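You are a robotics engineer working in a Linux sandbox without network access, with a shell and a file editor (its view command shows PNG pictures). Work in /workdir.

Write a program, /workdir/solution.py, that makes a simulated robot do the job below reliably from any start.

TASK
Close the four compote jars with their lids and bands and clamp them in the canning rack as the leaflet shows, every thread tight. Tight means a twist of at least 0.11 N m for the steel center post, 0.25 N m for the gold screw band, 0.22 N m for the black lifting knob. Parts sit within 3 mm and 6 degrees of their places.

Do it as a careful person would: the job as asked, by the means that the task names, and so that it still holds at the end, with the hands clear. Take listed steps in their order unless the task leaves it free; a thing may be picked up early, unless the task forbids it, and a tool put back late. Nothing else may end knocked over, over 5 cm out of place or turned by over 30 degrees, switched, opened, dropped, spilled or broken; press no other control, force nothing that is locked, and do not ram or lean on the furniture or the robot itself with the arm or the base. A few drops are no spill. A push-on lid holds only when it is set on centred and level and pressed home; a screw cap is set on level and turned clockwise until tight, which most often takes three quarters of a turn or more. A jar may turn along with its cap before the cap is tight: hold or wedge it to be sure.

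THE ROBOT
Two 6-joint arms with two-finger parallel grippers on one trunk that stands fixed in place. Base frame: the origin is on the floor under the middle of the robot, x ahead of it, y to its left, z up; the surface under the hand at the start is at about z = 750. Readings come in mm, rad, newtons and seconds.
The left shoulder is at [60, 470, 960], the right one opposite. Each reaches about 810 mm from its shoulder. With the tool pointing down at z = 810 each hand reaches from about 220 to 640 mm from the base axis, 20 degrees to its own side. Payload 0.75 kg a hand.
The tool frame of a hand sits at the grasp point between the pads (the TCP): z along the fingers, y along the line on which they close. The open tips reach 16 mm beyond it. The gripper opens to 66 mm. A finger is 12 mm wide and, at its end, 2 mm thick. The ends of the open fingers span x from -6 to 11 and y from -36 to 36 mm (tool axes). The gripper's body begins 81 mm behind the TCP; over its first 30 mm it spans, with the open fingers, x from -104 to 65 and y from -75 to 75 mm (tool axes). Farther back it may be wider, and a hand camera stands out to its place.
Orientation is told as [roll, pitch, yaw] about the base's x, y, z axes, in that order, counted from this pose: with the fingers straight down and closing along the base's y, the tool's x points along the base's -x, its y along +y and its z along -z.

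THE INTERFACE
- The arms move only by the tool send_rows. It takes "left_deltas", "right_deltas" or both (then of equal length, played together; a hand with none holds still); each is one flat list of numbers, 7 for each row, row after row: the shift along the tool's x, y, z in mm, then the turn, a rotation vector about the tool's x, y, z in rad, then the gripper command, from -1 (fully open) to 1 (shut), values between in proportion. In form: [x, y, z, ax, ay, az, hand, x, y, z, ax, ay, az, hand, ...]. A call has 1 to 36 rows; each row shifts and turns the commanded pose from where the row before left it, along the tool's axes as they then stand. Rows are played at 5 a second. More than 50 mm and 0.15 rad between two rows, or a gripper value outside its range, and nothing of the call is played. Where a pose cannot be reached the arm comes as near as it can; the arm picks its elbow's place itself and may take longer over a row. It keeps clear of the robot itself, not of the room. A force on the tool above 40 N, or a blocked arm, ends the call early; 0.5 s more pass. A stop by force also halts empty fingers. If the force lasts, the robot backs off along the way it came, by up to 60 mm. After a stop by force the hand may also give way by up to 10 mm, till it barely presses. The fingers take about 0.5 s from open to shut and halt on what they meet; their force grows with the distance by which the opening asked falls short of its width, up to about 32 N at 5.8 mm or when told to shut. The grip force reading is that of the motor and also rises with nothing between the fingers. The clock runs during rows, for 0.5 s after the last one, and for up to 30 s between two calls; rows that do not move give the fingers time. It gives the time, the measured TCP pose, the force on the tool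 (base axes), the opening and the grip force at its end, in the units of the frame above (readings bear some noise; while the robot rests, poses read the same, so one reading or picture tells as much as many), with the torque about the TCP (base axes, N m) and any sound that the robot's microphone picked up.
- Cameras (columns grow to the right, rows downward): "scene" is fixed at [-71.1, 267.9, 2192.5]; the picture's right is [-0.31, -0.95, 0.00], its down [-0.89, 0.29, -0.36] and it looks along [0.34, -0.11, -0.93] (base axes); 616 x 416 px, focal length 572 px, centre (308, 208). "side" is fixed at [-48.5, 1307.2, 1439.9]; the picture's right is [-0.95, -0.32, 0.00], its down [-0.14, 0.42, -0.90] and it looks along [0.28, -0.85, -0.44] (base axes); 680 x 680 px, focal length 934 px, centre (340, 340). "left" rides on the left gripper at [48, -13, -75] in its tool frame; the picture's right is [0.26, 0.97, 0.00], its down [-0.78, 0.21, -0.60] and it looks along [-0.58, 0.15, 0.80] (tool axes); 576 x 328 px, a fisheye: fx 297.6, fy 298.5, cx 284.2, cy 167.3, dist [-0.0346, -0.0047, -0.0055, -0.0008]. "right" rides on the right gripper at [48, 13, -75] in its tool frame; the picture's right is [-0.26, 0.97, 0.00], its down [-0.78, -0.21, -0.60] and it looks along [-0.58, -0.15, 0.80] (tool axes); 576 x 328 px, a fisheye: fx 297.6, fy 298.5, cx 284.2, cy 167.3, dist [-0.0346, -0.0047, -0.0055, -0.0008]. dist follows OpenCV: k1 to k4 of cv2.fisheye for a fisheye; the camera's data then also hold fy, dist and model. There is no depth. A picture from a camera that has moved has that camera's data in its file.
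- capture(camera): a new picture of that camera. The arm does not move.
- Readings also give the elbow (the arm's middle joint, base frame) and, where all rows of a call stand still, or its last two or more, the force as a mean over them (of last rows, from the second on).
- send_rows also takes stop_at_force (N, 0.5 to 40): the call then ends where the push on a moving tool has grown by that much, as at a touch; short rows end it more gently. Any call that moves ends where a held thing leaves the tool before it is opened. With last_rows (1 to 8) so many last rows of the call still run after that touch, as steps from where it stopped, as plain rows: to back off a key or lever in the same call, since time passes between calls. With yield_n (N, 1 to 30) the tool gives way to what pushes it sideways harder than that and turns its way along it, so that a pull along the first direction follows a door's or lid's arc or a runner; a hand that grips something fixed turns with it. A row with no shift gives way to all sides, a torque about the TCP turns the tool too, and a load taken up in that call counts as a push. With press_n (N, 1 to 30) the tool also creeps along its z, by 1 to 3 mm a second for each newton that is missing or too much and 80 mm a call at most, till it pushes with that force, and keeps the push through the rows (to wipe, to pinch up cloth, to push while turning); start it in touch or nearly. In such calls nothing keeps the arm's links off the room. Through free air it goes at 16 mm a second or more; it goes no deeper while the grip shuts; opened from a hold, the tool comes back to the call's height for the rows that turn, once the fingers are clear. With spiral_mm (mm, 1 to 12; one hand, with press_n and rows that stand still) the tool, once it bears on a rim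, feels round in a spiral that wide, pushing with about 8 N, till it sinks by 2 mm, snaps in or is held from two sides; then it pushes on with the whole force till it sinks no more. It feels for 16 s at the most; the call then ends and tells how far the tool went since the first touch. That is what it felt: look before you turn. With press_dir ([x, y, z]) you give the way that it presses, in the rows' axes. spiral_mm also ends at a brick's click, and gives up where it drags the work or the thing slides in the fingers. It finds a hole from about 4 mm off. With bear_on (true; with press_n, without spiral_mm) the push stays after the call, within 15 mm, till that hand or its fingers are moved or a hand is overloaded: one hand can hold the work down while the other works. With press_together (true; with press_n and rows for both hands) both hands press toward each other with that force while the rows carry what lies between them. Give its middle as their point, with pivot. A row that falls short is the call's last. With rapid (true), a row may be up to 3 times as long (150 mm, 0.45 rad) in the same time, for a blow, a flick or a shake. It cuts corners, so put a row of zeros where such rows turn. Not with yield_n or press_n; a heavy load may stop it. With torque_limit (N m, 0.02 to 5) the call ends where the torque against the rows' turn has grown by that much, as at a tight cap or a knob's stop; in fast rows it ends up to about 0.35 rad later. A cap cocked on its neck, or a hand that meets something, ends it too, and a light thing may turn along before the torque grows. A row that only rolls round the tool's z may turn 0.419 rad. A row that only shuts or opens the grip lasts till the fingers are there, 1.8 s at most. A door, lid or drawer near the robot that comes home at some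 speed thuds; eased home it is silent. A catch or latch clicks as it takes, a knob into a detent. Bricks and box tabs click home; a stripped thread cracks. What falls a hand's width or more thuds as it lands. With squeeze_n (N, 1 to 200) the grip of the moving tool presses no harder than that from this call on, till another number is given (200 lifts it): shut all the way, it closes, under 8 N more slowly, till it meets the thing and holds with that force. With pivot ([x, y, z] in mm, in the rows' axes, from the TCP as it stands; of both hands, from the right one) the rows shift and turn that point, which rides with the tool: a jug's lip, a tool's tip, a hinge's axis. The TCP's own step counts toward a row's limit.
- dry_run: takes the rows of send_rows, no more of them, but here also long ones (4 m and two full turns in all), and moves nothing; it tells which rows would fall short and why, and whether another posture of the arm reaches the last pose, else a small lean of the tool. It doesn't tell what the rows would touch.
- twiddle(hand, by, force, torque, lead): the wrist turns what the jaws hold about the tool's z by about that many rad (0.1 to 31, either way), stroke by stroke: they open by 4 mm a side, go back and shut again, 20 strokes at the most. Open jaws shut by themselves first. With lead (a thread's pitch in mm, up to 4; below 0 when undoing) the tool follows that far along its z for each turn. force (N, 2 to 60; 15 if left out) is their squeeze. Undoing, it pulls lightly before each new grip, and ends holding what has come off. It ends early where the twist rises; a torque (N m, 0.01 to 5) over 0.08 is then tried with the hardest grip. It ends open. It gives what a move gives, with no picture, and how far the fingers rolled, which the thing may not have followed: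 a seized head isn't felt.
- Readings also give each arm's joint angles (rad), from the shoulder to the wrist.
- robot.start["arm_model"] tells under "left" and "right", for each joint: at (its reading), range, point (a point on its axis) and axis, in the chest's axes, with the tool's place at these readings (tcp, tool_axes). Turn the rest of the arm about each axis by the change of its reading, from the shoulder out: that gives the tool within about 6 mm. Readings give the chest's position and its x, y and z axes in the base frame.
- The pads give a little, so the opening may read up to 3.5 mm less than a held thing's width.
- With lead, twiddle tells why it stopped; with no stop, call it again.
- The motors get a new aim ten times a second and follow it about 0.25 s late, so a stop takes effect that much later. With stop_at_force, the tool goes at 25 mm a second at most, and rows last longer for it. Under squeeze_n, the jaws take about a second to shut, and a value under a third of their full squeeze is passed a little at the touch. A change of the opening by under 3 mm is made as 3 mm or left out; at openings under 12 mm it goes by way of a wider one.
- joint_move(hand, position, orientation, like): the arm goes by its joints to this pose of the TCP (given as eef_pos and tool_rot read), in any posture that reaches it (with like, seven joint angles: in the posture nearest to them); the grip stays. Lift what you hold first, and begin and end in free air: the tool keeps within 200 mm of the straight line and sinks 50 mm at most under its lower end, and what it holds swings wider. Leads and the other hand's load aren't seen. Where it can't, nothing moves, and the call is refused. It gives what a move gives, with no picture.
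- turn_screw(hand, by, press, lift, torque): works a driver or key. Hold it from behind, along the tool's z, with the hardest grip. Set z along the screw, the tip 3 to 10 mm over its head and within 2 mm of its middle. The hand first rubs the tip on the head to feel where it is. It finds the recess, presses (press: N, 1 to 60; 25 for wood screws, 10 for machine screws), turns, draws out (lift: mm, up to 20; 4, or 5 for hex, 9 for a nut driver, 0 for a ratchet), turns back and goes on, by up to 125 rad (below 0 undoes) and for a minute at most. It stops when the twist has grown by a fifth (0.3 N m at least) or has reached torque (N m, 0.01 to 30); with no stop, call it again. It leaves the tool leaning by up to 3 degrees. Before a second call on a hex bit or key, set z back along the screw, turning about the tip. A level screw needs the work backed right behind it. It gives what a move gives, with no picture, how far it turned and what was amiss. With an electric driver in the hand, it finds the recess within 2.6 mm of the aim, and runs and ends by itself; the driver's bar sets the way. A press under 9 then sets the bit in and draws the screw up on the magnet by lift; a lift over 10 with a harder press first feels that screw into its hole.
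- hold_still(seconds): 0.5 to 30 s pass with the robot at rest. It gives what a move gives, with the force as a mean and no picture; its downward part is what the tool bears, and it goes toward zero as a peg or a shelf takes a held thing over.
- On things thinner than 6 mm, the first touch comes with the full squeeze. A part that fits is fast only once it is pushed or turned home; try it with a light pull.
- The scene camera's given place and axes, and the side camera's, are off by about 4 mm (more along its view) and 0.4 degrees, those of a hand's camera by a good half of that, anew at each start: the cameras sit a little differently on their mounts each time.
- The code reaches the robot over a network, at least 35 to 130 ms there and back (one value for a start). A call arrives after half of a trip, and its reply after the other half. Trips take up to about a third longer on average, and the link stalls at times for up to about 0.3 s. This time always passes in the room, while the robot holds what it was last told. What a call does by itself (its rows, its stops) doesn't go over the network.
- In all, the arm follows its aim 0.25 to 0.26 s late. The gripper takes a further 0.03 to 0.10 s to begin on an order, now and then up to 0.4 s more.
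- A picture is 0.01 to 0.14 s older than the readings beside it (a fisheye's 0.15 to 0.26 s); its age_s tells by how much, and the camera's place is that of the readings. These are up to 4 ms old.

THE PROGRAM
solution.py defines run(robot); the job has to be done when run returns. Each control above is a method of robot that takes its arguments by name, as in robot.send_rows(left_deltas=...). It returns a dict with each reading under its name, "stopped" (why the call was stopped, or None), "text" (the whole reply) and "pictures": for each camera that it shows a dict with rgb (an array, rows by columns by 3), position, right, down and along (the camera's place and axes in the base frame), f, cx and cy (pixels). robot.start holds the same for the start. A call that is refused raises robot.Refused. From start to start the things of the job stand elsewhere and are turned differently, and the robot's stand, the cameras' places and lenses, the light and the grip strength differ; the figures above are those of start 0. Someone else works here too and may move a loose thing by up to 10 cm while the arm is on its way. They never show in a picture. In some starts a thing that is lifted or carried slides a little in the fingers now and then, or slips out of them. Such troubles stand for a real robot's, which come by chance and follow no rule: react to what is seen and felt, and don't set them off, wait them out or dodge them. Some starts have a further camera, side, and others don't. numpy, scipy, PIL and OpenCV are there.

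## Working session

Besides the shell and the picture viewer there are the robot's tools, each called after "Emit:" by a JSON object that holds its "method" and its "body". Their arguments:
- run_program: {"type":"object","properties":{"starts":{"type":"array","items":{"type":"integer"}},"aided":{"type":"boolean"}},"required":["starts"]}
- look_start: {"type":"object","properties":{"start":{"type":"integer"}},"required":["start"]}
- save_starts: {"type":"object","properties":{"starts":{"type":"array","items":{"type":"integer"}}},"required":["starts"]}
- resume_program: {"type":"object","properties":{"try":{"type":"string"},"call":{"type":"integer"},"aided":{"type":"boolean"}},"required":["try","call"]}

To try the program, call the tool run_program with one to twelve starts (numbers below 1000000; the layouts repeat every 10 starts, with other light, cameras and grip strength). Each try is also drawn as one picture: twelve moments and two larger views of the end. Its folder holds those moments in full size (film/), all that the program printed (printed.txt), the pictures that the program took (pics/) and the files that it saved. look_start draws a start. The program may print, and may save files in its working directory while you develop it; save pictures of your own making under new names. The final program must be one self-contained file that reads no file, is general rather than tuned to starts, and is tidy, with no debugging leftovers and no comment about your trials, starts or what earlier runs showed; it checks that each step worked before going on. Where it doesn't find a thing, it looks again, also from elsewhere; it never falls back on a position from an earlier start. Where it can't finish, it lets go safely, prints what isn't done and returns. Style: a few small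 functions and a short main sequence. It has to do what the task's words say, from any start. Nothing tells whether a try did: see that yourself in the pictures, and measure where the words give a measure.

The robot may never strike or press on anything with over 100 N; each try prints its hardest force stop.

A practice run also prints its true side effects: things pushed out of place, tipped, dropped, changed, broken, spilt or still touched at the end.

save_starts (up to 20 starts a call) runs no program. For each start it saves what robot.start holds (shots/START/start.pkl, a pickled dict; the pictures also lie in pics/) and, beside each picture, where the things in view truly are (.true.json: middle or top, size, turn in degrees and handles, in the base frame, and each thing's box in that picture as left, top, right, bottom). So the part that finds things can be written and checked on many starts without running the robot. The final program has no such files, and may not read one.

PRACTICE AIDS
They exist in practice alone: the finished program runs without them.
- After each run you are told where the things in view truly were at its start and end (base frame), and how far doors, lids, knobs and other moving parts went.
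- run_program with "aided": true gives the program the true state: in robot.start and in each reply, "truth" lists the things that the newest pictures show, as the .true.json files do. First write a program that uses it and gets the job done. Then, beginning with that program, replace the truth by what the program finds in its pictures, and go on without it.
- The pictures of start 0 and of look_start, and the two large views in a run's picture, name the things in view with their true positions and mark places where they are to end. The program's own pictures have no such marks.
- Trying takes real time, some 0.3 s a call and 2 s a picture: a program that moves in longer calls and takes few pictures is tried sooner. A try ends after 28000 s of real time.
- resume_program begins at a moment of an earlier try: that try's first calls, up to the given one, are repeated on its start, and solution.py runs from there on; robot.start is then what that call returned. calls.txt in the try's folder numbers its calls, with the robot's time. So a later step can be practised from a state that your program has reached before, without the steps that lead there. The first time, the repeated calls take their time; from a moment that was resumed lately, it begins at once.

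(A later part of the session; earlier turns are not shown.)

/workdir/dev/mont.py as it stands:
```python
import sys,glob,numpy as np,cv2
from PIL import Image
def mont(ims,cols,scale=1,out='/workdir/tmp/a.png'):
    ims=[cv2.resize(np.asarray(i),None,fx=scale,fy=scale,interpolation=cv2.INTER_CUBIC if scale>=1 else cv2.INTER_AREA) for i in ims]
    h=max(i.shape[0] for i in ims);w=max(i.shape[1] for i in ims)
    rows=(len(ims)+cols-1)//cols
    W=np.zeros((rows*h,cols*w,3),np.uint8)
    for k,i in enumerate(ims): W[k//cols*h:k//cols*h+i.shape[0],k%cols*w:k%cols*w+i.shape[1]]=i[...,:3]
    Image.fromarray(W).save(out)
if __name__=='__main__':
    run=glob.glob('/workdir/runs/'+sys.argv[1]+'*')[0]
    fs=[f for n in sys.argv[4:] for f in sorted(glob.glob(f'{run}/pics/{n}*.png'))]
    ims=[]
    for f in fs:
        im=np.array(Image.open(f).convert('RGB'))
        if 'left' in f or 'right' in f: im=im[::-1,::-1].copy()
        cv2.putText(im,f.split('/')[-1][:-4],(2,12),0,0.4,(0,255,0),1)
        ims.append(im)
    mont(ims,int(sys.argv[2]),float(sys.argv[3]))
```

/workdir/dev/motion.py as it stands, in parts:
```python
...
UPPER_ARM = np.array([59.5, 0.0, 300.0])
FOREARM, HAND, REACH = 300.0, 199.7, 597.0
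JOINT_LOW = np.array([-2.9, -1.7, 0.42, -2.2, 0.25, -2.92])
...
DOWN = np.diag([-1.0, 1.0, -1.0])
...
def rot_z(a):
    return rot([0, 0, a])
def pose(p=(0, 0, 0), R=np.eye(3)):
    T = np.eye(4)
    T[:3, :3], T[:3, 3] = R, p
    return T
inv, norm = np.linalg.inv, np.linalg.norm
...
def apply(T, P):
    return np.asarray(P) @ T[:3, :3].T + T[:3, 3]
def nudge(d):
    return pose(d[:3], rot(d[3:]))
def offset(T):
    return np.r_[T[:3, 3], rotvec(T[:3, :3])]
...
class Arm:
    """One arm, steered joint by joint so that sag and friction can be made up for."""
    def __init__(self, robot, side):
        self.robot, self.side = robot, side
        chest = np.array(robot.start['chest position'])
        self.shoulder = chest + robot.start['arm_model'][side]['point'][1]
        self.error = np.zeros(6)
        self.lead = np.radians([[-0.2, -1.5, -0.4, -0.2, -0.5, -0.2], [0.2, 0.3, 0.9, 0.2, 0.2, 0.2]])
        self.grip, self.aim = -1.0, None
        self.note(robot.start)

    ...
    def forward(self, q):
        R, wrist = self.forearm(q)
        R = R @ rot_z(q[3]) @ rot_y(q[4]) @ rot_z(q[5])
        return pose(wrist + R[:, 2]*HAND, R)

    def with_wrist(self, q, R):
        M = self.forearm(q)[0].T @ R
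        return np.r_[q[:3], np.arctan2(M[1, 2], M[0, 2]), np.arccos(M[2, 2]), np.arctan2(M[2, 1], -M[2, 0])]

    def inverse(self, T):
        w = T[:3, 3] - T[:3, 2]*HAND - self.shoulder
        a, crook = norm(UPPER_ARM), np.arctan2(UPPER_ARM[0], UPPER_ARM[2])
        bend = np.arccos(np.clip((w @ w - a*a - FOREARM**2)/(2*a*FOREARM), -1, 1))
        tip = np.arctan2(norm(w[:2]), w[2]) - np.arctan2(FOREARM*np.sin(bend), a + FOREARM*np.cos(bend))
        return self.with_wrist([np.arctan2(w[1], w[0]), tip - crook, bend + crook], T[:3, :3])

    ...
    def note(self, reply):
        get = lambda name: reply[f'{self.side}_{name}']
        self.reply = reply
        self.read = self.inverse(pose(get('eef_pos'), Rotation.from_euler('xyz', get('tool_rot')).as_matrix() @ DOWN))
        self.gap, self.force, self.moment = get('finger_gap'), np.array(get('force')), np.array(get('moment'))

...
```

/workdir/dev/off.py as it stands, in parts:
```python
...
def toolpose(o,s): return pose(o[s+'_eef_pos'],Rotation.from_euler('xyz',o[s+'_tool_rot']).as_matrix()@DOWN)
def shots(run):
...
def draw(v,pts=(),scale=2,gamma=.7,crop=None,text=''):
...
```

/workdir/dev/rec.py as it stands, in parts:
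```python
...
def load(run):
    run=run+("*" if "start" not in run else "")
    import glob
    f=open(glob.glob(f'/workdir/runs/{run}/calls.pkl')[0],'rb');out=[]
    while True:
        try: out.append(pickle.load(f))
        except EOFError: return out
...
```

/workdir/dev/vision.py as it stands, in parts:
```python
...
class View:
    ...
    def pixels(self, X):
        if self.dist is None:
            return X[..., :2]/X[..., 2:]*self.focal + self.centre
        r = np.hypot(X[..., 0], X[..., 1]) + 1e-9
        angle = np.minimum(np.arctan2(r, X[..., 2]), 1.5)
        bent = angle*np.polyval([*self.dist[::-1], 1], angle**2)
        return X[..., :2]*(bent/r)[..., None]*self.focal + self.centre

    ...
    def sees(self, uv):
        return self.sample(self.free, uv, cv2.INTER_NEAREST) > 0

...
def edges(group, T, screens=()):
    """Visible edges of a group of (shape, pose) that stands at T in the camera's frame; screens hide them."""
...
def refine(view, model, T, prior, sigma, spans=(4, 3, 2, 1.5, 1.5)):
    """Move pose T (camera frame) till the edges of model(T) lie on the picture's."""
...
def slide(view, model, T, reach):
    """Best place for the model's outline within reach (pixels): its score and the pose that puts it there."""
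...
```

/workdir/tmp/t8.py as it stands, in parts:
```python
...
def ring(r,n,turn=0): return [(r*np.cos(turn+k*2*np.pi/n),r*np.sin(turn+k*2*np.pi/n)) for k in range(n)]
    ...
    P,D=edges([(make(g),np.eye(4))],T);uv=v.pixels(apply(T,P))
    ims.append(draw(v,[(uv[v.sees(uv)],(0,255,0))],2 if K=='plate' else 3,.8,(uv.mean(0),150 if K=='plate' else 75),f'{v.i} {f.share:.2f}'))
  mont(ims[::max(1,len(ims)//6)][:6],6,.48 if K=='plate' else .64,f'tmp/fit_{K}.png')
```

Emit:
{"method": "run_program", "body": {"starts": [6,11,12], "aided": true}}

```text
start 6: the program ran to its end; ended at 181 s after 119 calls; force stops 0; side effects: none; picture: runs/008_start6/film.png
truly, at the start (base frame, mm): apple compote jar middle [329.0, 104.0, 793.0], turned 117.0 degrees; glass jar lid middle [358.0, -362.0, 769.0], turned 23.0 degrees; blueberry compote jar middle [352.0, 316.0, 793.0], turned -66.0 degrees; glass jar lid middle [432.0, -189.0, 769.0], turned 165.0 degrees; apple compote jar middle [331.0, 416.0, 793.0], turned 149.0 degrees; glass jar lid middle [321.0, -189.0, 769.0], turned -91.0 degrees; blueberry compote jar middle [365.0, 231.0, 793.0], turned -164.0 degrees; glass jar lid middle [609.0, -308.0, 769.0], turned -102.0 degrees; hold-down plate middle [545.0, 254.0, 769.0], turned 113.0 degrees; red collar middle [359.0, -299.0, 768.0], turned -112.0 degrees; steel center post middle [378.0, -30.0, 810.0], turned -90.0 degrees; gold screw band middle [623.0, -98.0, 772.0], turned -96.0 degrees; gold screw band middle [564.0, -375.0, 772.0], turned 90.0 degrees; gold screw band middle [480.0, -405.0, 768.0], turned 104.0 degrees; gold screw band middle [559.0, -212.0, 772.0], turned -100.0 degrees; black lifting knob middle [536.0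, -298.0, 774.0], turned 31.0 degrees
truly, at the end (base frame, mm): apple compote jar middle [323.0, 106.0, 793.0], turned 116.0 degrees; glass jar lid middle [358.0, -362.0, 769.0], turned 24.0 degrees; blueberry compote jar middle [352.0, 316.0, 793.0], turned -66.0 degrees; glass jar lid middle [432.0, -189.0, 769.0], turned 165.0 degrees; apple compote jar middle [331.0, 416.0, 793.0], turned 149.0 degrees; glass jar lid middle [321.0, -189.0, 769.0], turned -91.0 degrees; blueberry compote jar middle [365.0, 231.0, 793.0], turned -164.0 degrees; glass jar lid middle [609.0, -308.0, 769.0], turned -102.0 degrees; hold-down plate middle [545.0, 254.0, 769.0], turned 113.0 degrees; red collar middle [359.0, -299.0, 768.0], turned -112.0 degrees; steel center post middle [378.0, -30.0, 810.0], turned -90.0 degrees; gold screw band middle [623.0, -98.0, 772.0], turned -96.0 degrees; gold screw band middle [564.0, -375.0, 772.0], turned 90.0 degrees; gold screw band middle [480.0, -405.0, 768.0], turned 104.0 degrees; gold screw band middle [559.0, -212.0, 772.0], turned -100.0 degrees; black lifting knob middle [536.0, -298.0, 774.0], turned 31.0 degrees

start 11: the program ran to its end; ended at 152 s after 102 calls; force stops 0; side effects: none; picture: runs/008_start11/film.png
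truly, at the start (base frame, mm): apple compote jar middle [282.0, 340.0, 793.0], turned 81.0 degrees; glass jar lid middle [260.0, 118.0, 765.0], turned -123.0 degrees; blueberry compote jar middle [297.0, 263.0, 793.0], turned 95.0 degrees; glass jar lid middle [296.0, -159.0, 769.0], turned -87.0 degrees; apple compote jar middle [291.0, 468.0, 793.0], turned 3.0 degrees; glass jar lid middle [542.0, -189.0, 769.0], turned -26.0 degrees; blueberry compote jar middle [540.0, 270.0, 793.0], turned -104.0 degrees; glass jar lid middle [502.0, -273.0, 769.0], turned 74.0 degrees; hold-down plate middle [521.0, 460.0, 769.0], turned -139.0 degrees; red collar middle [525.0, 12.0, 768.0], turned -18.0 degrees; steel center post middle [328.0, 70.0, 810.0], turned -90.0 degrees; gold screw band middle [421.0, -92.0, 772.0], turned -105.0 degrees; gold screw band middle [283.0, -304.0, 768.0], turned 0.0 degrees; gold screw band middle [418.0, -176.0, 772.0], turned -90.0 degrees; gold screw band middle [363.0, -271.0, 772.0], turned 25.0 degrees; black lifting knob middle [427.0, -6.0, 774.0], turned 0.0 degrees
truly, at the end (base frame, mm): apple compote jar middle [282.0, 340.0, 793.0], turned 81.0 degrees; glass jar lid middle [260.0, 118.0, 765.0], turned -123.0 degrees; blueberry compote jar middle [297.0, 263.0, 793.0], turned 95.0 degrees; glass jar lid middle [296.0, -159.0, 769.0], turned -87.0 degrees; apple compote jar middle [291.0, 468.0, 793.0], turned 3.0 degrees; glass jar lid middle [542.0, -189.0, 769.0], turned -26.0 degrees; blueberry compote jar middle [540.0, 270.0, 793.0], turned -104.0 degrees; glass jar lid middle [502.0, -273.0, 769.0], turned 74.0 degrees; hold-down plate middle [521.0, 460.0, 769.0], turned -139.0 degrees; red collar middle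 [525.0, 12.0, 768.0], turned -18.0 degrees; steel center post middle [328.0, 70.0, 810.0], turned -90.0 degrees; gold screw band middle [421.0, -92.0, 772.0], turned -105.0 degrees; gold screw band middle [283.0, -304.0, 768.0], turned 0.0 degrees; gold screw band middle [418.0, -176.0, 772.0], turned -90.0 degrees; gold screw band middle [363.0, -271.0, 772.0], turned 25.0 degrees; black lifting knob middle [427.0, -6.0, 774.0], turned 0.0 degrees

start 12: the program ran to its end; ended at 140 s after 93 calls; force stops 0; side effects: none; picture: runs/008_start12/film.png
truly, at the start (base frame, mm): apple compote jar middle [470.0, 295.0, 793.0], turned -84.0 degrees; glass jar lid middle [335.0, -253.0, 769.0], turned -20.0 degrees; blueberry compote jar middle [340.0, -62.0, 793.0], turned -115.0 degrees; glass jar lid middle [478.0, -250.0, 769.0], turned 145.0 degrees; apple compote jar middle [357.0, 267.0, 793.0], turned -68.0 degrees; glass jar lid middle [310.0, -366.0, 765.0], turned -1.0 degrees; blueberry compote jar middle [483.0, 42.0, 793.0], turned -164.0 degrees; glass jar lid middle [352.0, -491.0, 769.0], turned -148.0 degrees; hold-down plate middle [646.0, 172.0, 769.0], turned 4.0 degrees; red collar middle [397.0, -266.0, 768.0], turned -168.0 degrees; steel center post middle [378.0, -180.0, 810.0], turned -90.0 degrees; gold screw band middle [564.0, -409.0, 772.0], turned 40.0 degrees; gold screw band middle [564.0, -500.0, 772.0], turned 19.0 degrees; gold screw band middle [419.0, -399.0, 772.0], turned 114.0 degrees; gold screw band middle [468.0, -504.0, 772.0], turned -90.0 degrees; black lifting knob middle [566.0, -328.0, 774.0], turned -148.0 degrees
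truly, at the end (base frame, mm): apple compote jar middle [470.0, 295.0, 793.0], turned -84.0 degrees; glass jar lid middle [335.0, -253.0, 769.0], turned -20.0 degrees; blueberry compote jar middle [340.0, -62.0, 793.0], turned -115.0 degrees; glass jar lid middle [478.0, -250.0, 769.0], turned 145.0 degrees; apple compote jar middle [357.0, 267.0, 793.0], turned -68.0 degrees; glass jar lid middle [310.0, -366.0, 765.0], turned -1.0 degrees; blueberry compote jar middle [452.0, 113.0, 793.0], turned -175.0 degrees; glass jar lid middle [352.0, -491.0, 769.0], turned -148.0 degrees; hold-down plate middle [646.0, 172.0, 769.0], turned 4.0 degrees; red collar middle [397.0, -266.0, 768.0], turned -168.0 degrees; steel center post middle [378.0, -180.0, 810.0], turned -90.0 degrees; gold screw band middle [564.0, -409.0, 772.0], turned 40.0 degrees; gold screw band middle [564.0, -500.0, 772.0], turned 19.0 degrees; gold screw band middle [419.0, -399.0, 772.0], turned 114.0 degrees; gold screw band middle [468.0, -504.0, 772.0], turned -90.0 degrees; black lifting knob middle [566.0, -328.0, 774.0], turned -148.0 degrees
```

```bash
cd /workdir; cut -c1-230 runs/008_start6/log.txt; ls runs/008_start6/pics | tr '\n' ' '; python3 - <<'E'
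import sys,glob; sys.path.insert(0,'dev')
from mont import *
f=sorted(glob.glob('runs/008_start6/pics/*scene.png'))
mont([np.array(Image.open(x).convert('RGB')) for x in f[-2:]],2,1.2)
E
```

```text
[6] go l [520.  30. 930.] err [ -2.6  -4.5 -12.7] lead [ 0.2  -0.97 -0.81  0.01  0.42  0.09  0.03 -0.7  -0.29 -0.03  0.23  0.12] 66.1 [ 1.3 -2.1  1. ] 
[14] settle False l [520.  30. 930.] err [ 0.8 -0.1  1.8] lead [ 0.2  -2.36 -0.85 -0.18  0.74 -0.06 -0.02 -0.75 -1.29  0.23  0.06  0.24] 66.1 [ 3.  -1.9  1.6] 
[16] go l [505.54  43.82 890.  ] err [ 2.36 -1.92  6.4 ] lead [ 0.16 -2.36 -0.85 -0.18  0.74 -0.14 -0.02 -0.48 -1.29  0.23  0.33  0.24] 66.1 [-0.2 -0.9  1.1] 
[23] settle True l [505.54  43.82 890.  ] err [ 0.36 -0.02  0.2 ] lead [ 0.16 -2.38 -1.09 -0.19 -0.49  0.02 -0.02 -0.18 -0.18  0.12  0.59  0.37] 66.1 [-3.5  3.2  0.2] 
[25] go l [505.54  43.82 890.  ] err [ 0.66  1.48 -4.7 ] lead [ 0.06 -2.38 -1.02 -0.19 -0.49  0.02 -0.02 -0.67 -0.18  0.05  0.5   0.14] 66.1 [ 3.4 -3.   1.2] 
[33] settle False l [505.54  43.82 890.  ] err [-0.64  0.38  0.1 ] lead [ 0.06 -2.24 -0.3   0.02  0.53 -0.04 -0.02 -0.69 -1.02  0.13 -0.37  0.14] 66.1 [-6.6  5.3 -0.2] 
[35] go l [469.4   78.37 890.  ] err [ 5.5  -2.27  4.2 ] lead [-0.1  -2.42 -0.3   0.02  0.53 -0.19 -0.02 -0.69  0.12 -0.04  0.05  0.14] 66.1 [ 5.4 -3.8 -0.6] 
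[43] settle False l [469.4   78.37 890.  ] err [ 0.3   0.13 -0.1 ] lead [-0.1  -2.12 -0.43 -0.23 -0.35  0.07 -0.02 -0.62 -0.45 -0.15 -0.17  0.14] 66.1 [ 0.2 -0.3 -1.7] 
[45] go l [527.23  23.09 890.  ] err [ 0.17 -0.19 -0.7 ] lead [-0.12 -2.12  0.32 -0.23 -0.82 -0.07 -0.02 -1.05 -0.45 -0.04 -0.17  0.14] 66.1 [-3.1  2.8 -0.3] 
[45] settle True l [527.23  23.09 890.  ] err [ 0.17 -0.19 -0.7 ] lead [-0.12 -2.12  0.32 -0.23 -0.82 -0.07 -0.02 -1.05 -0.45 -0.04 -0.17  0.14] 66.1 [-3.1  2.8 -0.3] 
[48] go r [506.76  15.61 930.  ] err [ -4.26   1.39 -11.8 ] lead [-0.19 -0.93 -0.9   0.01 -0.5  -0.19 -0.09 -0.44 -0.3  -0.07  0.32  0.2 ] 66.1 [-4.7 -5.1 -0.5] 
[56] settle False r [506.76  15.61 930.  ] err [2.44 1.89 1.8 ] lead [-0.16 -1.96 -2.03 -0.04 -0.65 -0.36 -0.09 -0.54 -0.94  0.02  0.76  0.04] 66.1 [-1.9 -2.4  0.3] 
[58] go r [493.22   0.89 890.  ] err [-0.52 -1.49 -0.3 ] lead [-0.16 -1.96 -2.03 -0.06 -0.65 -0.28 -0.04 -0.48 -1.05  0.02  0.41  0.04] 66.1 [1.8 2.4 0.9] 
[66] settle False r [493.22   0.89 890.  ] err [2.28 1.81 3.8 ] lead [-0.16 -2.5   0.2   0.05 -0.33 -0.   -0.04 -0.09 -0.02  0.27 -0.61 -0.11] 66.1 [ 6.   7.5 -0.6] 
[68] go r [493.22   0.89 890.  ] err [ 0.08 -0.59 -8.5 ] lead [-0.16 -2.5   0.2   0.01 -0.33 -0.   -0.02 -1.02  0.29  0.27 -0.67 -0.09] 66.1 [-4.3 -4.3 -0.7] 
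[74] settle True r [493.22   0.89 890.  ] err [-0.02 -0.09  1.2 ] lead [-0.16 -2.57 -0.31 -0.15 -0.41 -0.28 -0.02 -0.83 -0.05 -0.08 -0.16 -0.09] 66.1 [ 3.5  3.6 -1. ] 
[76] go r [459.37 -35.9  890.  ] err [ 0.53 -0.8   2.2 ] lead [-0.16 -2.06 -0.31 -0.15 -0.41 -0.25  0.06 -0.83 -0.58 -0.08  0.1  -0.09] 66.1 [-0.9 -1.6 -0.9] 
[82] settle True r [459.37 -35.9  890.  ] err [-0.07  0.1   1.2 ] lead [-0.16 -2.48 -0.58 -0.26 -0.15 -0.07  0.06 -0.56  0.02  0.31  0.06  0.02] 66.1 [-5.8 -5.8 -0.7] 
[84] go r [513.53  22.97 890.  ] err [ 1.07 -1.77 -0.  ] lead [-0.16 -2.48 -1.26  0.14  0.2  -0.14  0.11 -0.21  0.02  0.31  0.06  0.02] 66.1 [-4.1 -3.8  0.7] 
[92] settle False r [513.53  22.97 890.  ] err [-2.43 -3.17 -5.3 ] lead [-0.16 -2.06 -1.04  0.05  0.89  0.01  0.11 -0.07 -1.93  0.18 -0.02 -0.04] 66.1 [-1.1 -1.2 -2.1] 
[108] in l [467.  30. 787.] err [ 0.6 -1.9  5.6] lead [-0.17 -1.54 -0.05 -0.11 -0.42  0.17  0.19 -0.88 -0.5   0.27  0.02  0.12] 0.0 [-5.5  6.   0.8] 
[109] drag l [450.  45. 787.] err [ 3.5 -2.3 -1.6] lead [-0.17 -1.54 -0.05 -0.11 -0.42  0.17  0.19 -0.88 -0.5   0.27  0.02  0.12] 0.0 [ 9.1 -7.4 -1.4] 
[110] drag l [433.  60. 787.] err [ 5.4 -2.2 -1.1] lead [-0.17 -1.54 -0.05 -0.11 -0.42  0.17  0.19 -0.88 -0.5   0.27  0.02  0.12] 0.0 [ 8.3 -6.9 -1.7] 
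[111] drag l [416.  75. 787.] err [ 5.6 -2.3  0. ] lead [-0.17 -1.54 -0.05 -0.11 -0.42  0.17  0.19 -0.88 -0.5   0.27  0.02  0.12] 0.0 [ 7.6 -6.6 -1.4] 
[112] drag l [399.  90. 787.] err [ 6.6 -3.2  1. ] lead [-0.17 -1.54 -0.05 -0.11 -0.42  0.17  0.19 -0.88 -0.5   0.27  0.02  0.12] 0.0 [ 7.2 -5.9 -1. ] 
[113] drag l [382. 105. 787.] err [ 7.8 -3.5  2.2] lead [-0.17 -1.54 -0.05 -0.11 -0.42  0.17  0.19 -0.88 -0.5   0.27  0.02  0.12] 0.0 [ 5.9 -6.4 -1.2] 
[114] drag l [365. 120. 787.] err [ 8.2 -4.8  3.4] lead [-0.17 -1.54 -0.05 -0.11 -0.42  0.17  0.19 -0.88 -0.5   0.27  0.02  0.12] 0.0 [ 6.7 -6.2 -1.1] 
000_left.json 000_left.png 000_right.json 000_right.png 000_scene.json 000_scene.png 000_side.json 000_side.png 006_scene.json 006_scene.png 018_left.json 018_left.png 029_left.json 029_left.png 041_left.json 041_left.png 053_left.json 053_left.png 056_left.json 056_left.png 070_right.json 070_right.png 082_right.json 082_right.png 092_right.json 092_right.png 101_right.json 101_right.png 113_right.json 113_right.png 130_left.json 130_left.png 139_left.json 139_left.png 144_scene.json 144_scene.png 
```

View /workdir/tmp/a.png

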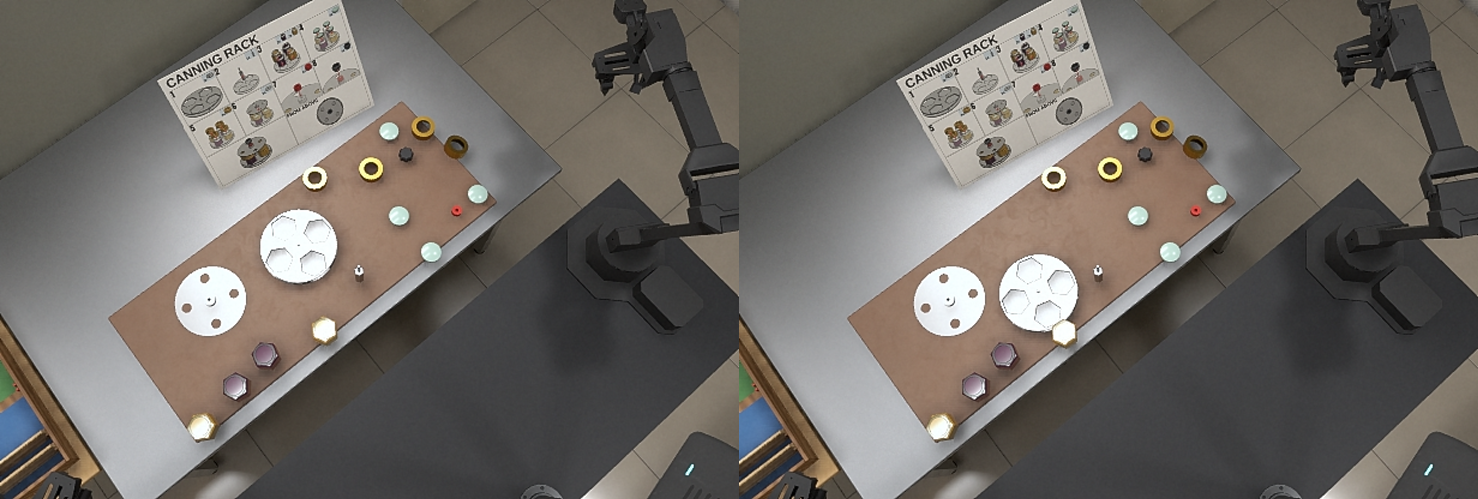

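```bash
cd /workdir
cat > tmp/t11.py <<'E'
import sys; sys.path.insert(0,'/workdir/dev')
from off import *
c=load(sys.argv[1]);side=sys.argv[2]
class R: start=c[0][2]
a=Arm(R,side);cmd=None;prev=None
for i,(n,k,o,e) in enumerate(c):
    if n=='joint_move' and k['hand']==side: cmd=pose(k['position'],Rotation.from_euler('xyz',k['orientation']).as_matrix()@DOWN)
    elif n=='send_rows' and side+'_deltas' in k:
        for r in np.reshape(k[side+'_deltas'],(-1,7)): cmd=cmd@nudge(r[:6])
    else: continue
    a.note(o);aim=np.degrees(a.inverse(cmd));q=np.degrees(a.read);ja=np.degrees(o[side+'_joint angles'])
    if prev is not None and int(sys.argv[3])<=i<=int(sys.argv[4]): print(i,'daim',np.array2string(aim-prev[0],formatter={'all':lambda x:f'{x:6.2f}'}),'dq',np.array2string(q-prev[1],formatter={'all':lambda x:f'{x:6.2f}'}),'lag',np.array2string(aim-q,formatter={'all':lambda x:f'{x:5.2f}'}),'q2 %.1f'%q[2])
    prev=aim,q
E
python3 tmp/t11.py 008_start6 left 5 45
```

```text
6 daim [-76.13  69.62 -77.78  -0.38  -9.96  -0.39] dq [-76.29  69.36 -77.26  -0.42 -10.14  -0.36] lag [ 0.20 -0.70 -0.81  0.01  0.42  0.09] q2 31.2
7 daim [  0.23  -1.27  -0.41   0.15   0.73   0.31] dq [  0.45  -0.11  -0.74  -0.08   1.36   0.44] lag [-0.02 -1.86 -0.47  0.24 -0.21 -0.05] q2 30.5
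8 daim [ -0.00  -0.89   0.51   0.10   0.19   0.05] dq [  0.00  -0.28   0.50   0.23   0.06  -0.05] lag [-0.02 -2.48 -0.46  0.11 -0.09  0.06] q2 31.0
9 daim [  0.00  -0.62   0.00  -0.23  -0.73  -0.00] dq [ -0.03  -0.73  -1.11   0.01   0.18  -0.03] lag [ 0.00 -2.36  0.65 -0.13 -1.00  0.08] q2 29.9
10 daim [  0.00   1.78  -0.17  -0.06  -0.69  -0.07] dq [  0.00   0.17   1.79  -0.30  -2.19   0.07] lag [ 0.00 -0.75 -1.31  0.11  0.50 -0.06] q2 31.7
11 daim [ -0.00   0.00  -0.01   0.22   0.73  -0.11] dq [  0.02  -0.07  -0.09   0.05   0.79   0.00] lag [-0.02 -0.68 -1.24  0.28  0.44 -0.18] q2 31.6
12 daim [ -0.00   0.00  -0.76   0.11   0.74  -0.08] dq [ -0.01  -0.05  -0.23   0.17   0.57  -0.21] lag [-0.01 -0.63 -1.77  0.23  0.61 -0.06] q2 31.4
13 daim [ -0.00   0.00  -0.53  -0.15   0.22   0.13] dq [ -0.01  -0.00  -1.45   0.12   0.76  -0.03] lag [-0.01 -0.63 -0.85 -0.05  0.06  0.10] q2 29.9
14 daim [  0.00   0.00   0.46  -0.14  -0.10   0.13] dq [ -0.00  -0.06   0.90   0.00  -0.78  -0.00] lag [-0.00 -0.57 -1.29 -0.18  0.74  0.24] q2 30.8
16 daim [  0.16   3.22   0.00   0.00   4.55 -68.97] dq [ -0.01   3.14  -0.54  -0.05   4.95 -68.59] lag [ 0.16 -0.48 -0.74 -0.13  0.33 -0.14] q2 30.3
17 daim [  0.00   0.27   0.02  -0.11   0.27  -0.04] dq [  0.06   0.49  -0.39  -0.05   0.67  -0.16] lag [ 0.10 -0.70 -0.33 -0.20 -0.06 -0.02] q2 29.9
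18 daim [ -0.00  -1.88   0.95  -0.21   0.40   0.46] dq [ -0.01  -0.20   0.57  -0.36   0.79   0.44] lag [ 0.11 -2.38  0.05 -0.04 -0.45  0.00] q2 30.4
19 daim [  0.00  -0.00   0.39   0.44  -1.20  -0.27] dq [  0.01  -0.12   0.62   0.28  -1.32  -0.28] lag [ 0.10 -2.25 -0.18  0.12 -0.33  0.02] q2 31.1
20 daim [  0.00  -0.00   0.00  -0.29  -0.04   0.04] dq [  0.00   0.05  -0.17   0.01   0.12  -0.05] lag [ 0.09 -2.30 -0.00 -0.19 -0.49  0.11] q2 30.9
21 daim [  0.00   0.00  -0.00  -0.15   0.00   0.11] dq [ -0.01  -0.33   1.10  -0.14  -1.15   0.01] lag [ 0.11 -1.97 -1.10 -0.19  0.66  0.21] q2 32.0
22 daim [  0.00   1.66  -0.91  -0.00   0.44   0.08] dq [ -0.00   0.05  -0.92   0.06   0.54   0.02] lag [ 0.11 -0.36 -1.09 -0.25  0.56  0.28] q2 31.1
23 daim [  0.00   0.34  -0.00   0.00   0.33   0.07] dq [  0.00   0.16   0.08   0.03   0.30  -0.03] lag [ 0.11 -0.18 -1.18 -0.28  0.59  0.37] q2 31.1
25 daim [ -0.01   0.16  -0.24   0.59   0.29 137.49] dq [  0.04   0.65  -0.40   0.26   0.38 137.72] lag [ 0.06 -0.67 -1.02  0.05  0.50  0.14] q2 30.7
26 daim [  0.00  -2.18   0.00  -0.66   0.00  -0.19] dq [  0.02  -1.11   0.43  -0.54  -0.14  -0.04] lag [ 0.03 -1.75 -1.45 -0.07  0.64 -0.01] q2 31.2
27 daim [  0.00   1.71   0.08   0.18  -0.06   0.00] dq [ -0.02   0.34  -0.75   0.07   0.56  -0.01] lag [ 0.05 -0.38 -0.62  0.04  0.03 -0.00] q2 30.4
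28 daim [ -0.00   0.29   0.84   0.03  -0.99  -0.00] dq [  0.01   0.00   1.62  -0.07  -1.77   0.01] lag [ 0.04 -0.09 -1.40  0.14  0.80 -0.01] q2 32.0
29 daim [  0.00   0.29  -0.44   0.08   0.52   0.00] dq [  0.00   0.71  -1.12   0.02   1.15   0.04] lag [ 0.04 -0.50 -0.72  0.21  0.17 -0.05] q2 30.9
30 daim [  0.00  -1.66   0.00   0.05   0.00  -0.00] dq [  0.02  -0.02  -1.09   0.14   0.73  -0.01] lag [ 0.02 -2.15  0.37  0.12 -0.57 -0.04] q2 29.8
31 daim [  0.00  -0.40  -0.78  -0.33   0.78   0.00] dq [  0.00  -0.31   0.27  -0.10  -0.18  -0.01] lag [ 0.02 -2.24 -0.67 -0.11  0.39 -0.03] q2 30.1
32 daim [  0.00  -0.00   0.72  -0.06  -0.49   0.00] dq [  0.00  -0.27   1.07  -0.19  -0.63   0.02] lag [ 0.01 -1.97 -1.02  0.02  0.53 -0.05] q2 31.2
33 daim [  0.00   1.64  -0.05   0.22  -0.14   0.00] dq [ -0.02   0.36  -0.76   0.11   0.75  -0.00] lag [ 0.03 -0.69 -0.30  0.13 -0.37 -0.05] q2 30.4
35 daim [ -0.12  -8.88  12.88   0.50   3.00 -68.98] dq [  0.01  -7.15  12.46   0.67   2.58 -68.84] lag [-0.10 -2.42  0.12 -0.04  0.05 -0.19] q2 42.9
36 daim [  0.00  -0.18   1.14  -0.53   0.42   0.37] dq [  0.01  -0.55   1.71  -0.46   0.33   0.04] lag [-0.11 -2.06 -0.45 -0.11  0.15  0.14] q2 44.6
37 daim [ -0.00   1.73  -0.42  -0.15   0.09  -0.00] dq [ -0.03   0.29  -0.45  -0.23   0.22  -0.02] lag [-0.08 -0.62 -0.43 -0.04  0.02  0.16] q2 44.1
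38 daim [  0.00   0.00   0.00   0.15   0.27  -0.00] dq [  0.01   0.07  -0.09   0.00   0.14   0.01] lag [-0.09 -0.69 -0.33  0.11  0.16  0.15] q2 44.0
39 daim [  0.00   0.00   0.00   0.13  -0.29  -0.00] dq [  0.01  -0.07   0.14   0.00  -0.06   0.01] lag [-0.09 -0.62 -0.47  0.25 -0.07  0.14] q2 44.2
40 daim [ -0.00   0.00   0.00   0.11  -0.35   0.00] dq [ -0.00   0.17  -0.26  -0.00  -0.13  -0.00] lag [-0.09 -0.79 -0.21  0.36 -0.29  0.15] q2 43.9
41 daim [  0.00  -0.00   0.00   0.12  -0.00   0.00] dq [ -0.04   0.15  -0.02   0.63  -0.25  -0.08] lag [-0.05 -0.94 -0.18 -0.15 -0.04  0.22] q2 43.9
42 daim [ -0.00  -1.37  -0.00  -0.29   0.38  -0.00] dq [  0.05  -0.19   0.14  -0.34   0.50   0.35] lag [-0.10 -2.12 -0.33 -0.10 -0.17 -0.13] q2 44.0
43 daim [ -0.00   0.00  -0.00  -0.19  -0.49  -0.34] dq [ -0.03  -0.01  -0.09  -0.06  -0.30  -0.54] lag [-0.07 -2.10 -0.24 -0.23 -0.35  0.07] q2 43.9
45 daim [ -0.13   9.27 -13.31   0.36 -12.67 -137.43] dq [ -0.09   8.22 -13.87   0.16 -12.20 -137.30] lag [-0.12 -1.05  0.32 -0.04 -0.82 -0.07] q2 30.1
```

```bash
cd /workdir; cat > tmp/t12.py <<'E'
import sys; sys.path.insert(0,'/workdir/dev')
from off import *
import motion,pickle
from scipy.optimize import least_squares
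print([pickle.load(open(f'shots/{s}/start.pkl','rb'))['chest position'] for s in range(0,20,3)])
for side in('left','right'):
    D=[o for r in('008_start6','008_start12','007') for n,k,o,e in load(r) if n=='send_rows' and side+'_deltas' in k]
    class R: start=D[0]|{'arm_model':load('007')[0][2]['arm_model'],'chest position':[0,0,960]}
    a=Arm(R,side);sg=np.array([-1,1,1,-1,1,-1]) if side=='left' else np.ones(6)
    Q=[];J=[];TT=[]
    for o in D: a.note(o);Q.append(a.read);J.append(np.array(o[side+'_joint angles'])*sg);TT.append(toolpose(o,side))
    Q,J=np.array(Q),np.array(J);ok=Q[:,2]>.9
    print(side,np.median((Q-J)[ok],0).round(4).tolist(),np.degrees((Q-J)[ok].std(0)));off=np.round(np.median((Q-J)[ok],0)/(np.pi/2))*np.pi/2
    def res(x):
        motion.UPPER_ARM[:]=[x[0],0,x[1]];motion.FOREARM=x[2];motion.HAND=x[3];a.shoulder=x[4:7]
        return np.array([offset(inv(T)@a.forward(j+off))*[1,1,1,300,300,300] for T,j in zip(TT,J)]).ravel()
    r=least_squares(res,np.r_[59.5,300,300,199.7,a.shoulder]);print(r.x,r.fun.reshape(-1,6).std(0),r.fun.reshape(-1,6).mean(0))
print(D[0]['text'][:900])
E
python3 tmp/t12.py
```

```text
[[-0.0, 0.2, 960.0], [0.0, 0.0, 960.0], [-0.1, -0.1, 960.0], [0.1, -0.0, 959.8], [-0.0, 0.1, 959.9], [0.1, 0.2, 960.2], [-0.1, -0.1, 960.0]]Traceback (most recent call last):
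  File "/workdir/tmp/t12.py", line 11, in <module>
    for o in D: a.note(o);Q.append(a.read);J.append(np.array(o[side+'_joint angles'])*sg);TT.append(toolpose(o,side))
                                                    ~~~~~~~~~~~~~~~~~~~~~~~~~~~~~~~~~^~~
ValueError: operands could not be broadcast together with shapes (7,) (6,) 
```

```bash
cd /workdir; sed -i "s/J.append(np.array(o\[side+'_joint angles'\])\*sg)/J.append(np.delete(o[side+'_joint angles'],2)*sg)/" tmp/t12.py; python3 tmp/t12.py
```

```text
[[-0.0, 0.2, 960.0], [0.0, 0.0, 960.0], [-0.1, -0.1, 960.0], [0.1, -0.0, 959.8], [-0.0, 0.1, 959.9], [0.1, 0.2, 960.2], [-0.1, -0.1, 960.0]]
left [0.0001, 0.0001, 0.0001, 0.0002, -0.0006, -0.0009] [0.04 0.05 0.06 0.06 0.07 0.06]
[ 59.49 299.98 300.01 199.81  60.1  470.01 960.03] [0.29 0.27 0.36 0.28 0.31 0.3 ] [-0.    0.01 -0.   -0.01  0.2   0.28]
right [0.0, 0.0002, -0.0001, 0.0002, -0.0001, 0.0007] [0.04 0.04 0.05 0.06 0.07 0.06]
[  59.43  299.85  300.04  199.79   60.12 -469.87  960.11] [0.34 0.28 0.35 0.32 0.33 0.3 ] [ 0.05  0.05 -0.   -0.    0.18 -0.23]
time_s: 10.0
left_eef_pos: [294.3, 618.3, 1046.2]
left_tool_rot: [0.004, 0.012, 0.56]
left_force: [2.0, 1.1, 0.1]
left_moment: [0.06, -0.03, -0.03]
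left_finger_gap: 66.1
left_finger_force: 0.1
left_joint angles: [-0.564, -0.26, 0.0, 1.895, -0.003, 1.518, -0.002]
left_elbow: [44.2, 460.1, 1265.0]
right_eef_pos: [295.4, -617.9, 1046.5]
right_tool_rot: [-0.003, 0.009, -0.558]
right_force: [2.3, -2.0, -0.1]
right_moment: [-0.08, -0.09, -0.03]
right_finger_gap: 66.1
right_finger_force: 0.0
right_joint angles: [-0.559, -0.26, 0.0, 1.894, -0.003, 1.517, -0.002]
right_elbow: [44.0, -459.8, 1265.1]
right joints allow a turn about the tool's z of: [2.967, -2.967]
chest position: [-0.1, -0.1, 960.0]
chest axes: [[1.0, 0.0, 0.0], [0.0, 1.0, 0.0], [0.0, 0.0, 1.0]]
```

```bash
cd /workdir; python3 - <<'E'
s=open('dev/motion.py').read()
s=s.replace("chest = np.array(robot.start['chest position'])","chest = np.round(robot.start['chest position'])")
s=s.replace("""        self.read = self.inverse(pose(get('eef_pos'), Rotation.from_euler('xyz', get('tool_rot')).as_matrix() @ DOWN))
""","""        q = np.delete(get('joint angles'), 2)*([-1, 1, 1, -1, 1, -1] if self.side == 'left' else 1)
        told = pose(get('eef_pos'), Rotation.from_euler('xyz', get('tool_rot')).as_matrix() @ DOWN)
        weight = np.array([0.005]*3 + [0.6]*3)
        J = self.jacobian(q)*weight[:, None]
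        self.read = q + np.linalg.solve(J.T @ J + np.eye(6), J.T @ (offset(inv(self.forward(q)) @ told)*weight))
""")
s=s.replace("""    def with_wrist(""","""    def jacobian(self, q):
        back = inv(self.forward(q))
        return np.array([offset(back @ self.forward(q + d)) for d in np.eye(6)*1e-4]).T*1e4

    def with_wrist(""")
s=s.replace("199.7, 597.0","199.8, 597.0").replace("2.92","2.85")
open('dev/motion.py','w').write(s)
E
python3 tmp/t11.py 008_start6 left 6 33 | cut -c1-150
cat > tmp/t10.py <<'E'
import sys; sys.path.insert(0,'/workdir/dev'); sys.path.insert(0,'/workdir/tmp')
from t8 import *
make=lambda g:[Solid([(0,0),(85,0),(85,g[0]),(0,g[0])]),Solid([(3,g[3]),(3,g[4]),(0,g[4])])]+[Solid([(g[1]+1,g[0]),(g[1],g[0]),(g[1],g[0]-2)],6,a,k*np.pi/2) for k,a in enumerate(ring(g[2],4))]
g=np.array([16,27.25,53.2,16,25.])
ims=[]
for run,c in (('008_start6',(520,30)),('008_start11',(470,130)),('008_start12',(520,-120))):
  for v in shots(run):
    if v.tag!='rack': continue
    W=pose([*c,762]);T0=inv(v.T)@W
    model=lambda T:edges([(make(g),np.eye(4))],T)
    s,T=max((slide(v,model,T0@pose(R=rot_z(a)),40) for a in(-.07,0,.07)),key=lambda s:s[0])
    f=refine(v,model,T,T,[6,6,6,.05,.05,.1],(5,4,3,2,1.5,1.5));print(run,v.i,round(s,2),round(f.share,2),f.count,(v.T@f.T)[:3,3],f.spread[:3])
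    P,D=model(f.T);uv=v.pixels(apply(f.T,P))
    ims.append(draw(v,[(uv[v.sees(uv)],(255,0,0))],3,1.5,(uv.mean(0),140),f'{v.i} {f.share:.2f}'))
mont([ims[i] for i in (3,11,13,26)],2,1)
E
python3 tmp/t10.py
```

```text
6 daim [-76.13  69.64 -77.77  -0.37  -9.97  -0.40] dq [-76.32  69.36 -77.30  -0.38 -10.06  -0.32] lag [ 0.19 -0.71 -0.76  0.01  0.32 -0.00] q2 31.2
7 daim [  0.23  -1.27  -0.41   0.15   0.73   0.31] dq [  0.42  -0.12  -0.70  -0.01   1.27   0.36] lag [ 0.00 -1.86 -0.47  0.17 -0.23 -0.05] q2 30.5
8 daim [ -0.00  -0.89   0.51   0.10   0.19   0.05] dq [  0.02  -0.12   0.20   0.19   0.28  -0.01] lag [-0.01 -2.63 -0.15  0.09 -0.31  0.01] q2 30.7
9 daim [ -0.00  -0.62   0.00  -0.23  -0.73  -0.00] dq [  0.00  -0.89  -0.80  -0.09  -0.01   0.00] lag [-0.02 -2.36  0.65 -0.06 -1.03  0.00] q2 29.9
10 daim [  0.00   1.78  -0.16  -0.06  -0.69  -0.07] dq [ -0.02   0.12   1.90  -0.20  -2.28   0.01] lag [ 0.01 -0.70 -1.41  0.09  0.56 -0.08] q2 31.8
11 daim [ -0.00   0.00  -0.02   0.22   0.73  -0.11] dq [  0.01  -0.03  -0.17   0.10   0.82  -0.01] lag [ 0.00 -0.67 -1.26  0.21  0.46 -0.19] q2 31.6
12 daim [ -0.00   0.00  -0.76   0.11   0.74  -0.08] dq [  0.02   0.01  -0.35   0.09   0.67  -0.17] lag [-0.02 -0.68 -1.67  0.24  0.53 -0.10] q2 31.3
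13 daim [  0.00  -0.00  -0.53  -0.15   0.22   0.13] dq [ -0.01  -0.09  -1.27   0.12   0.66  -0.09] lag [-0.01 -0.58 -0.93 -0.03  0.09  0.12] q2 30.0
14 daim [  0.00   0.00   0.46  -0.14  -0.10   0.13] dq [ -0.00   0.10   0.58  -0.00  -0.56  -0.00] lag [-0.01 -0.68 -1.05 -0.17  0.55  0.25] q2 30.6
16 daim [  0.16   3.23  -0.01  -0.00   4.55 -68.97] dq [  0.04   3.11  -0.48  -0.17   4.86 -68.49] lag [ 0.12 -0.56 -0.58 -0.00  0.24 -0.23] q2 30.1
17 daim [  0.00   0.27   0.02  -0.11   0.27  -0.04] dq [  0.03   0.26   0.07   0.04   0.37  -0.22] lag [ 0.09 -0.55 -0.63 -0.16  0.14 -0.05] q2 30.2
18 daim [ -0.00  -1.88   0.95  -0.21   0.41   0.46] dq [  0.01  -0.08   0.34  -0.40   0.91   0.50] lag [ 0.08 -2.35 -0.02  0.03 -0.37 -0.09] q2 30.5
19 daim [ -0.00  -0.00   0.39   0.44  -1.20  -0.27] dq [ -0.01  -0.06   0.47   0.32  -1.16  -0.29] lag [ 0.08 -2.29 -0.10  0.14 -0.41 -0.06] q2 31.0
20 daim [  0.00  -0.00   0.00  -0.29  -0.04   0.04] dq [  0.00   0.01  -0.09   0.01   0.04  -0.10] lag [ 0.08 -2.30 -0.01 -0.16 -0.48  0.07] q2 30.9
21 daim [  0.00  -0.00   0.00  -0.15  -0.00   0.11] dq [ -0.02  -0.16   0.78  -0.13  -0.92   0.00] lag [ 0.10 -2.13 -0.79 -0.19  0.44  0.18] q2 31.7
22 daim [  0.00   1.66  -0.91  -0.00   0.44   0.08] dq [  0.01  -0.07  -0.68   0.02   0.39   0.01] lag [ 0.09 -0.40 -1.02 -0.21  0.49  0.26] q2 31.0
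23 daim [  0.00   0.34  -0.00  -0.00   0.33   0.07] dq [  0.01   0.13   0.14   0.01   0.25  -0.01] lag [ 0.08 -0.19 -1.15 -0.21  0.58  0.33] q2 31.1
25 daim [ -0.01   0.16  -0.24   0.59   0.29 137.49] dq [  0.00   0.71  -0.52   0.37   0.49 137.68] lag [ 0.07 -0.74 -0.87  0.01  0.38  0.14] q2 30.6
26 daim [ -0.00  -2.18  -0.00  -0.66  -0.00  -0.19] dq [  0.04  -1.03   0.29  -0.60  -0.08  -0.00] lag [ 0.03 -1.89 -1.16 -0.05  0.46 -0.05] q2 30.9
27 daim [  0.00   1.71   0.08   0.18  -0.06   0.00] dq [ -0.02   0.19  -0.47   0.10   0.38  -0.00] lag [ 0.05 -0.38 -0.62  0.03  0.02 -0.04] q2 30.4
28 daim [  0.00   0.29   0.84   0.03  -0.99  -0.00] dq [ -0.01   0.12   1.38  -0.02  -1.60  -0.00] lag [ 0.06 -0.20 -1.16  0.08  0.63 -0.04] q2 31.8
29 daim [ -0.00   0.29  -0.45   0.08   0.52   0.00] dq [  0.00   0.65  -1.00   0.01   1.08   0.01] lag [ 0.05 -0.56 -0.60  0.16  0.07 -0.05] q2 30.8
30 daim [ -0.00  -1.66  -0.00   0.05   0.00  -0.00] dq [ -0.00  -0.06  -1.01   0.21   0.68  -0.01] lag [ 0.06 -2.16  0.41  0.01 -0.61 -0.04] q2 29.8
31 daim [  0.00  -0.40  -0.78  -0.33   0.78   0.00] dq [  0.03  -0.28   0.20  -0.19  -0.10   0.01] lag [ 0.03 -2.28 -0.57 -0.13  0.26 -0.05] q2 30.0
32 daim [  0.00  -0.00   0.72  -0.06  -0.49  -0.00] dq [ -0.01  -0.26   1.10  -0.14  -0.72  -0.00] lag [ 0.04 -2.02 -0.95 -0.06  0.49 -0.05] q2 31.1
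33 daim [  0.00   1.64  -0.05   0.22  -0.14   0.00] dq [  0.00   0.22  -0.50   0.03   0.57   0.01] lag [ 0.03 -0.60 -0.50  0.13 -0.22 -0.06] q2 30.6
008_start6 15 0.59 0.68 113 [521.48  24.55 766.12] [0.27 0.22 0.51]
008_start6 24 0.46 0.95 269 [520.53  26.11 766.48] [0.09 0.06 0.19]
008_start6 34 0.51 0.88 266 [519.79  26.3  766.31] [0.06 0.11 0.2 ]
008_start6 44 0.54 0.69 281 [521.8   27.89 765.88] [0.13 0.1  0.23]
008_start6 46 0.43 0.98 326 [518.89  24.81 766.47] [0.05 0.06 0.13]
008_start6 57 0.5 0.6 65 [511.12  27.06 758.42] [0.52 0.56 0.97]
008_start6 67 0.41 0.96 251 [511.02  26.04 764.15] [0.07 0.14 0.26]
008_start6 75 0.49 0.88 235 [511.14  26.51 764.45] [0.14 0.07 0.26]
008_start6 83 0.45 0.66 269 [510.16  27.61 762.66] [0.19 0.1  0.29]
008_start6 93 0.48 0.63 187 [513.84  25.19 763.82] [0.1  0.11 0.29]
008_start11 15 0.54 0.82 227 [473.36 140.14 763.32] [0.12 0.09 0.27]
008_start11 25 0.56 0.95 255 [471.4  136.68 762.73] [0.09 0.09 0.2 ]
008_start11 34 0.5 0.82 252 [471.41 136.95 762.88] [0.07 0.11 0.2 ]
008_start11 43 0.48 0.69 270 [468.91 133.62 761.43] [0.12 0.08 0.22]
008_start11 53 0.53 0.92 271 [472.98 138.59 763.32] [0.06 0.08 0.17]
008_start11 64 0.5 0.74 211 [472.78 123.63 759.36] [0.2  0.19 0.31]
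008_start11 74 0.49 0.75 268 [472.34 124.82 758.93] [0.07 0.2  0.22]
008_start11 84 0.47 0.83 240 [472.19 124.66 759.65] [0.2  0.09 0.28]
008_start11 94 0.47 0.6 250 [472.94 123.56 758.46] [0.23 0.23 0.3 ]
008_start11 100 0.54 0.94 272 [471.52 125.22 759.32] [0.08 0.11 0.27]
008_start12 15 0.51 0.57 215 [ 519.01 -127.41  767.98] [0.19 0.17 0.27]
008_start12 25 0.46 0.71 171 [ 518.98 -126.79  768.23] [0.25 0.11 0.29]
008_start12 35 0.5 0.63 246 [ 518.44 -127.92  768.45] [0.13 0.21 0.26]
008_start12 45 0.49 0.52 213 [ 518.03 -128.5   767.75] [0.33 0.27 0.39]
008_start12 54 0.45 0.77 160 [ 518.11 -125.98  767.02] [0.13 0.15 0.49]
008_start12 65 0.58 0.89 257 [ 523.81 -116.21  763.25] [0.12 0.09 0.3 ]
008_start12 70 0.54 0.92 296 [ 522.89 -117.54  763.29] [0.05 0.1  0.19]
008_start12 79 0.56 0.8 212 [ 522.78 -117.48  763.58] [0.1  0.08 0.21]
008_start12 85 0.53 0.79 319 [ 524.42 -120.48  764.68] [0.11 0.08 0.2 ]
008_start12 91 0.51 0.82 258 [ 522.09 -115.45  763.2 ] [0.09 0.06 0.17]
```

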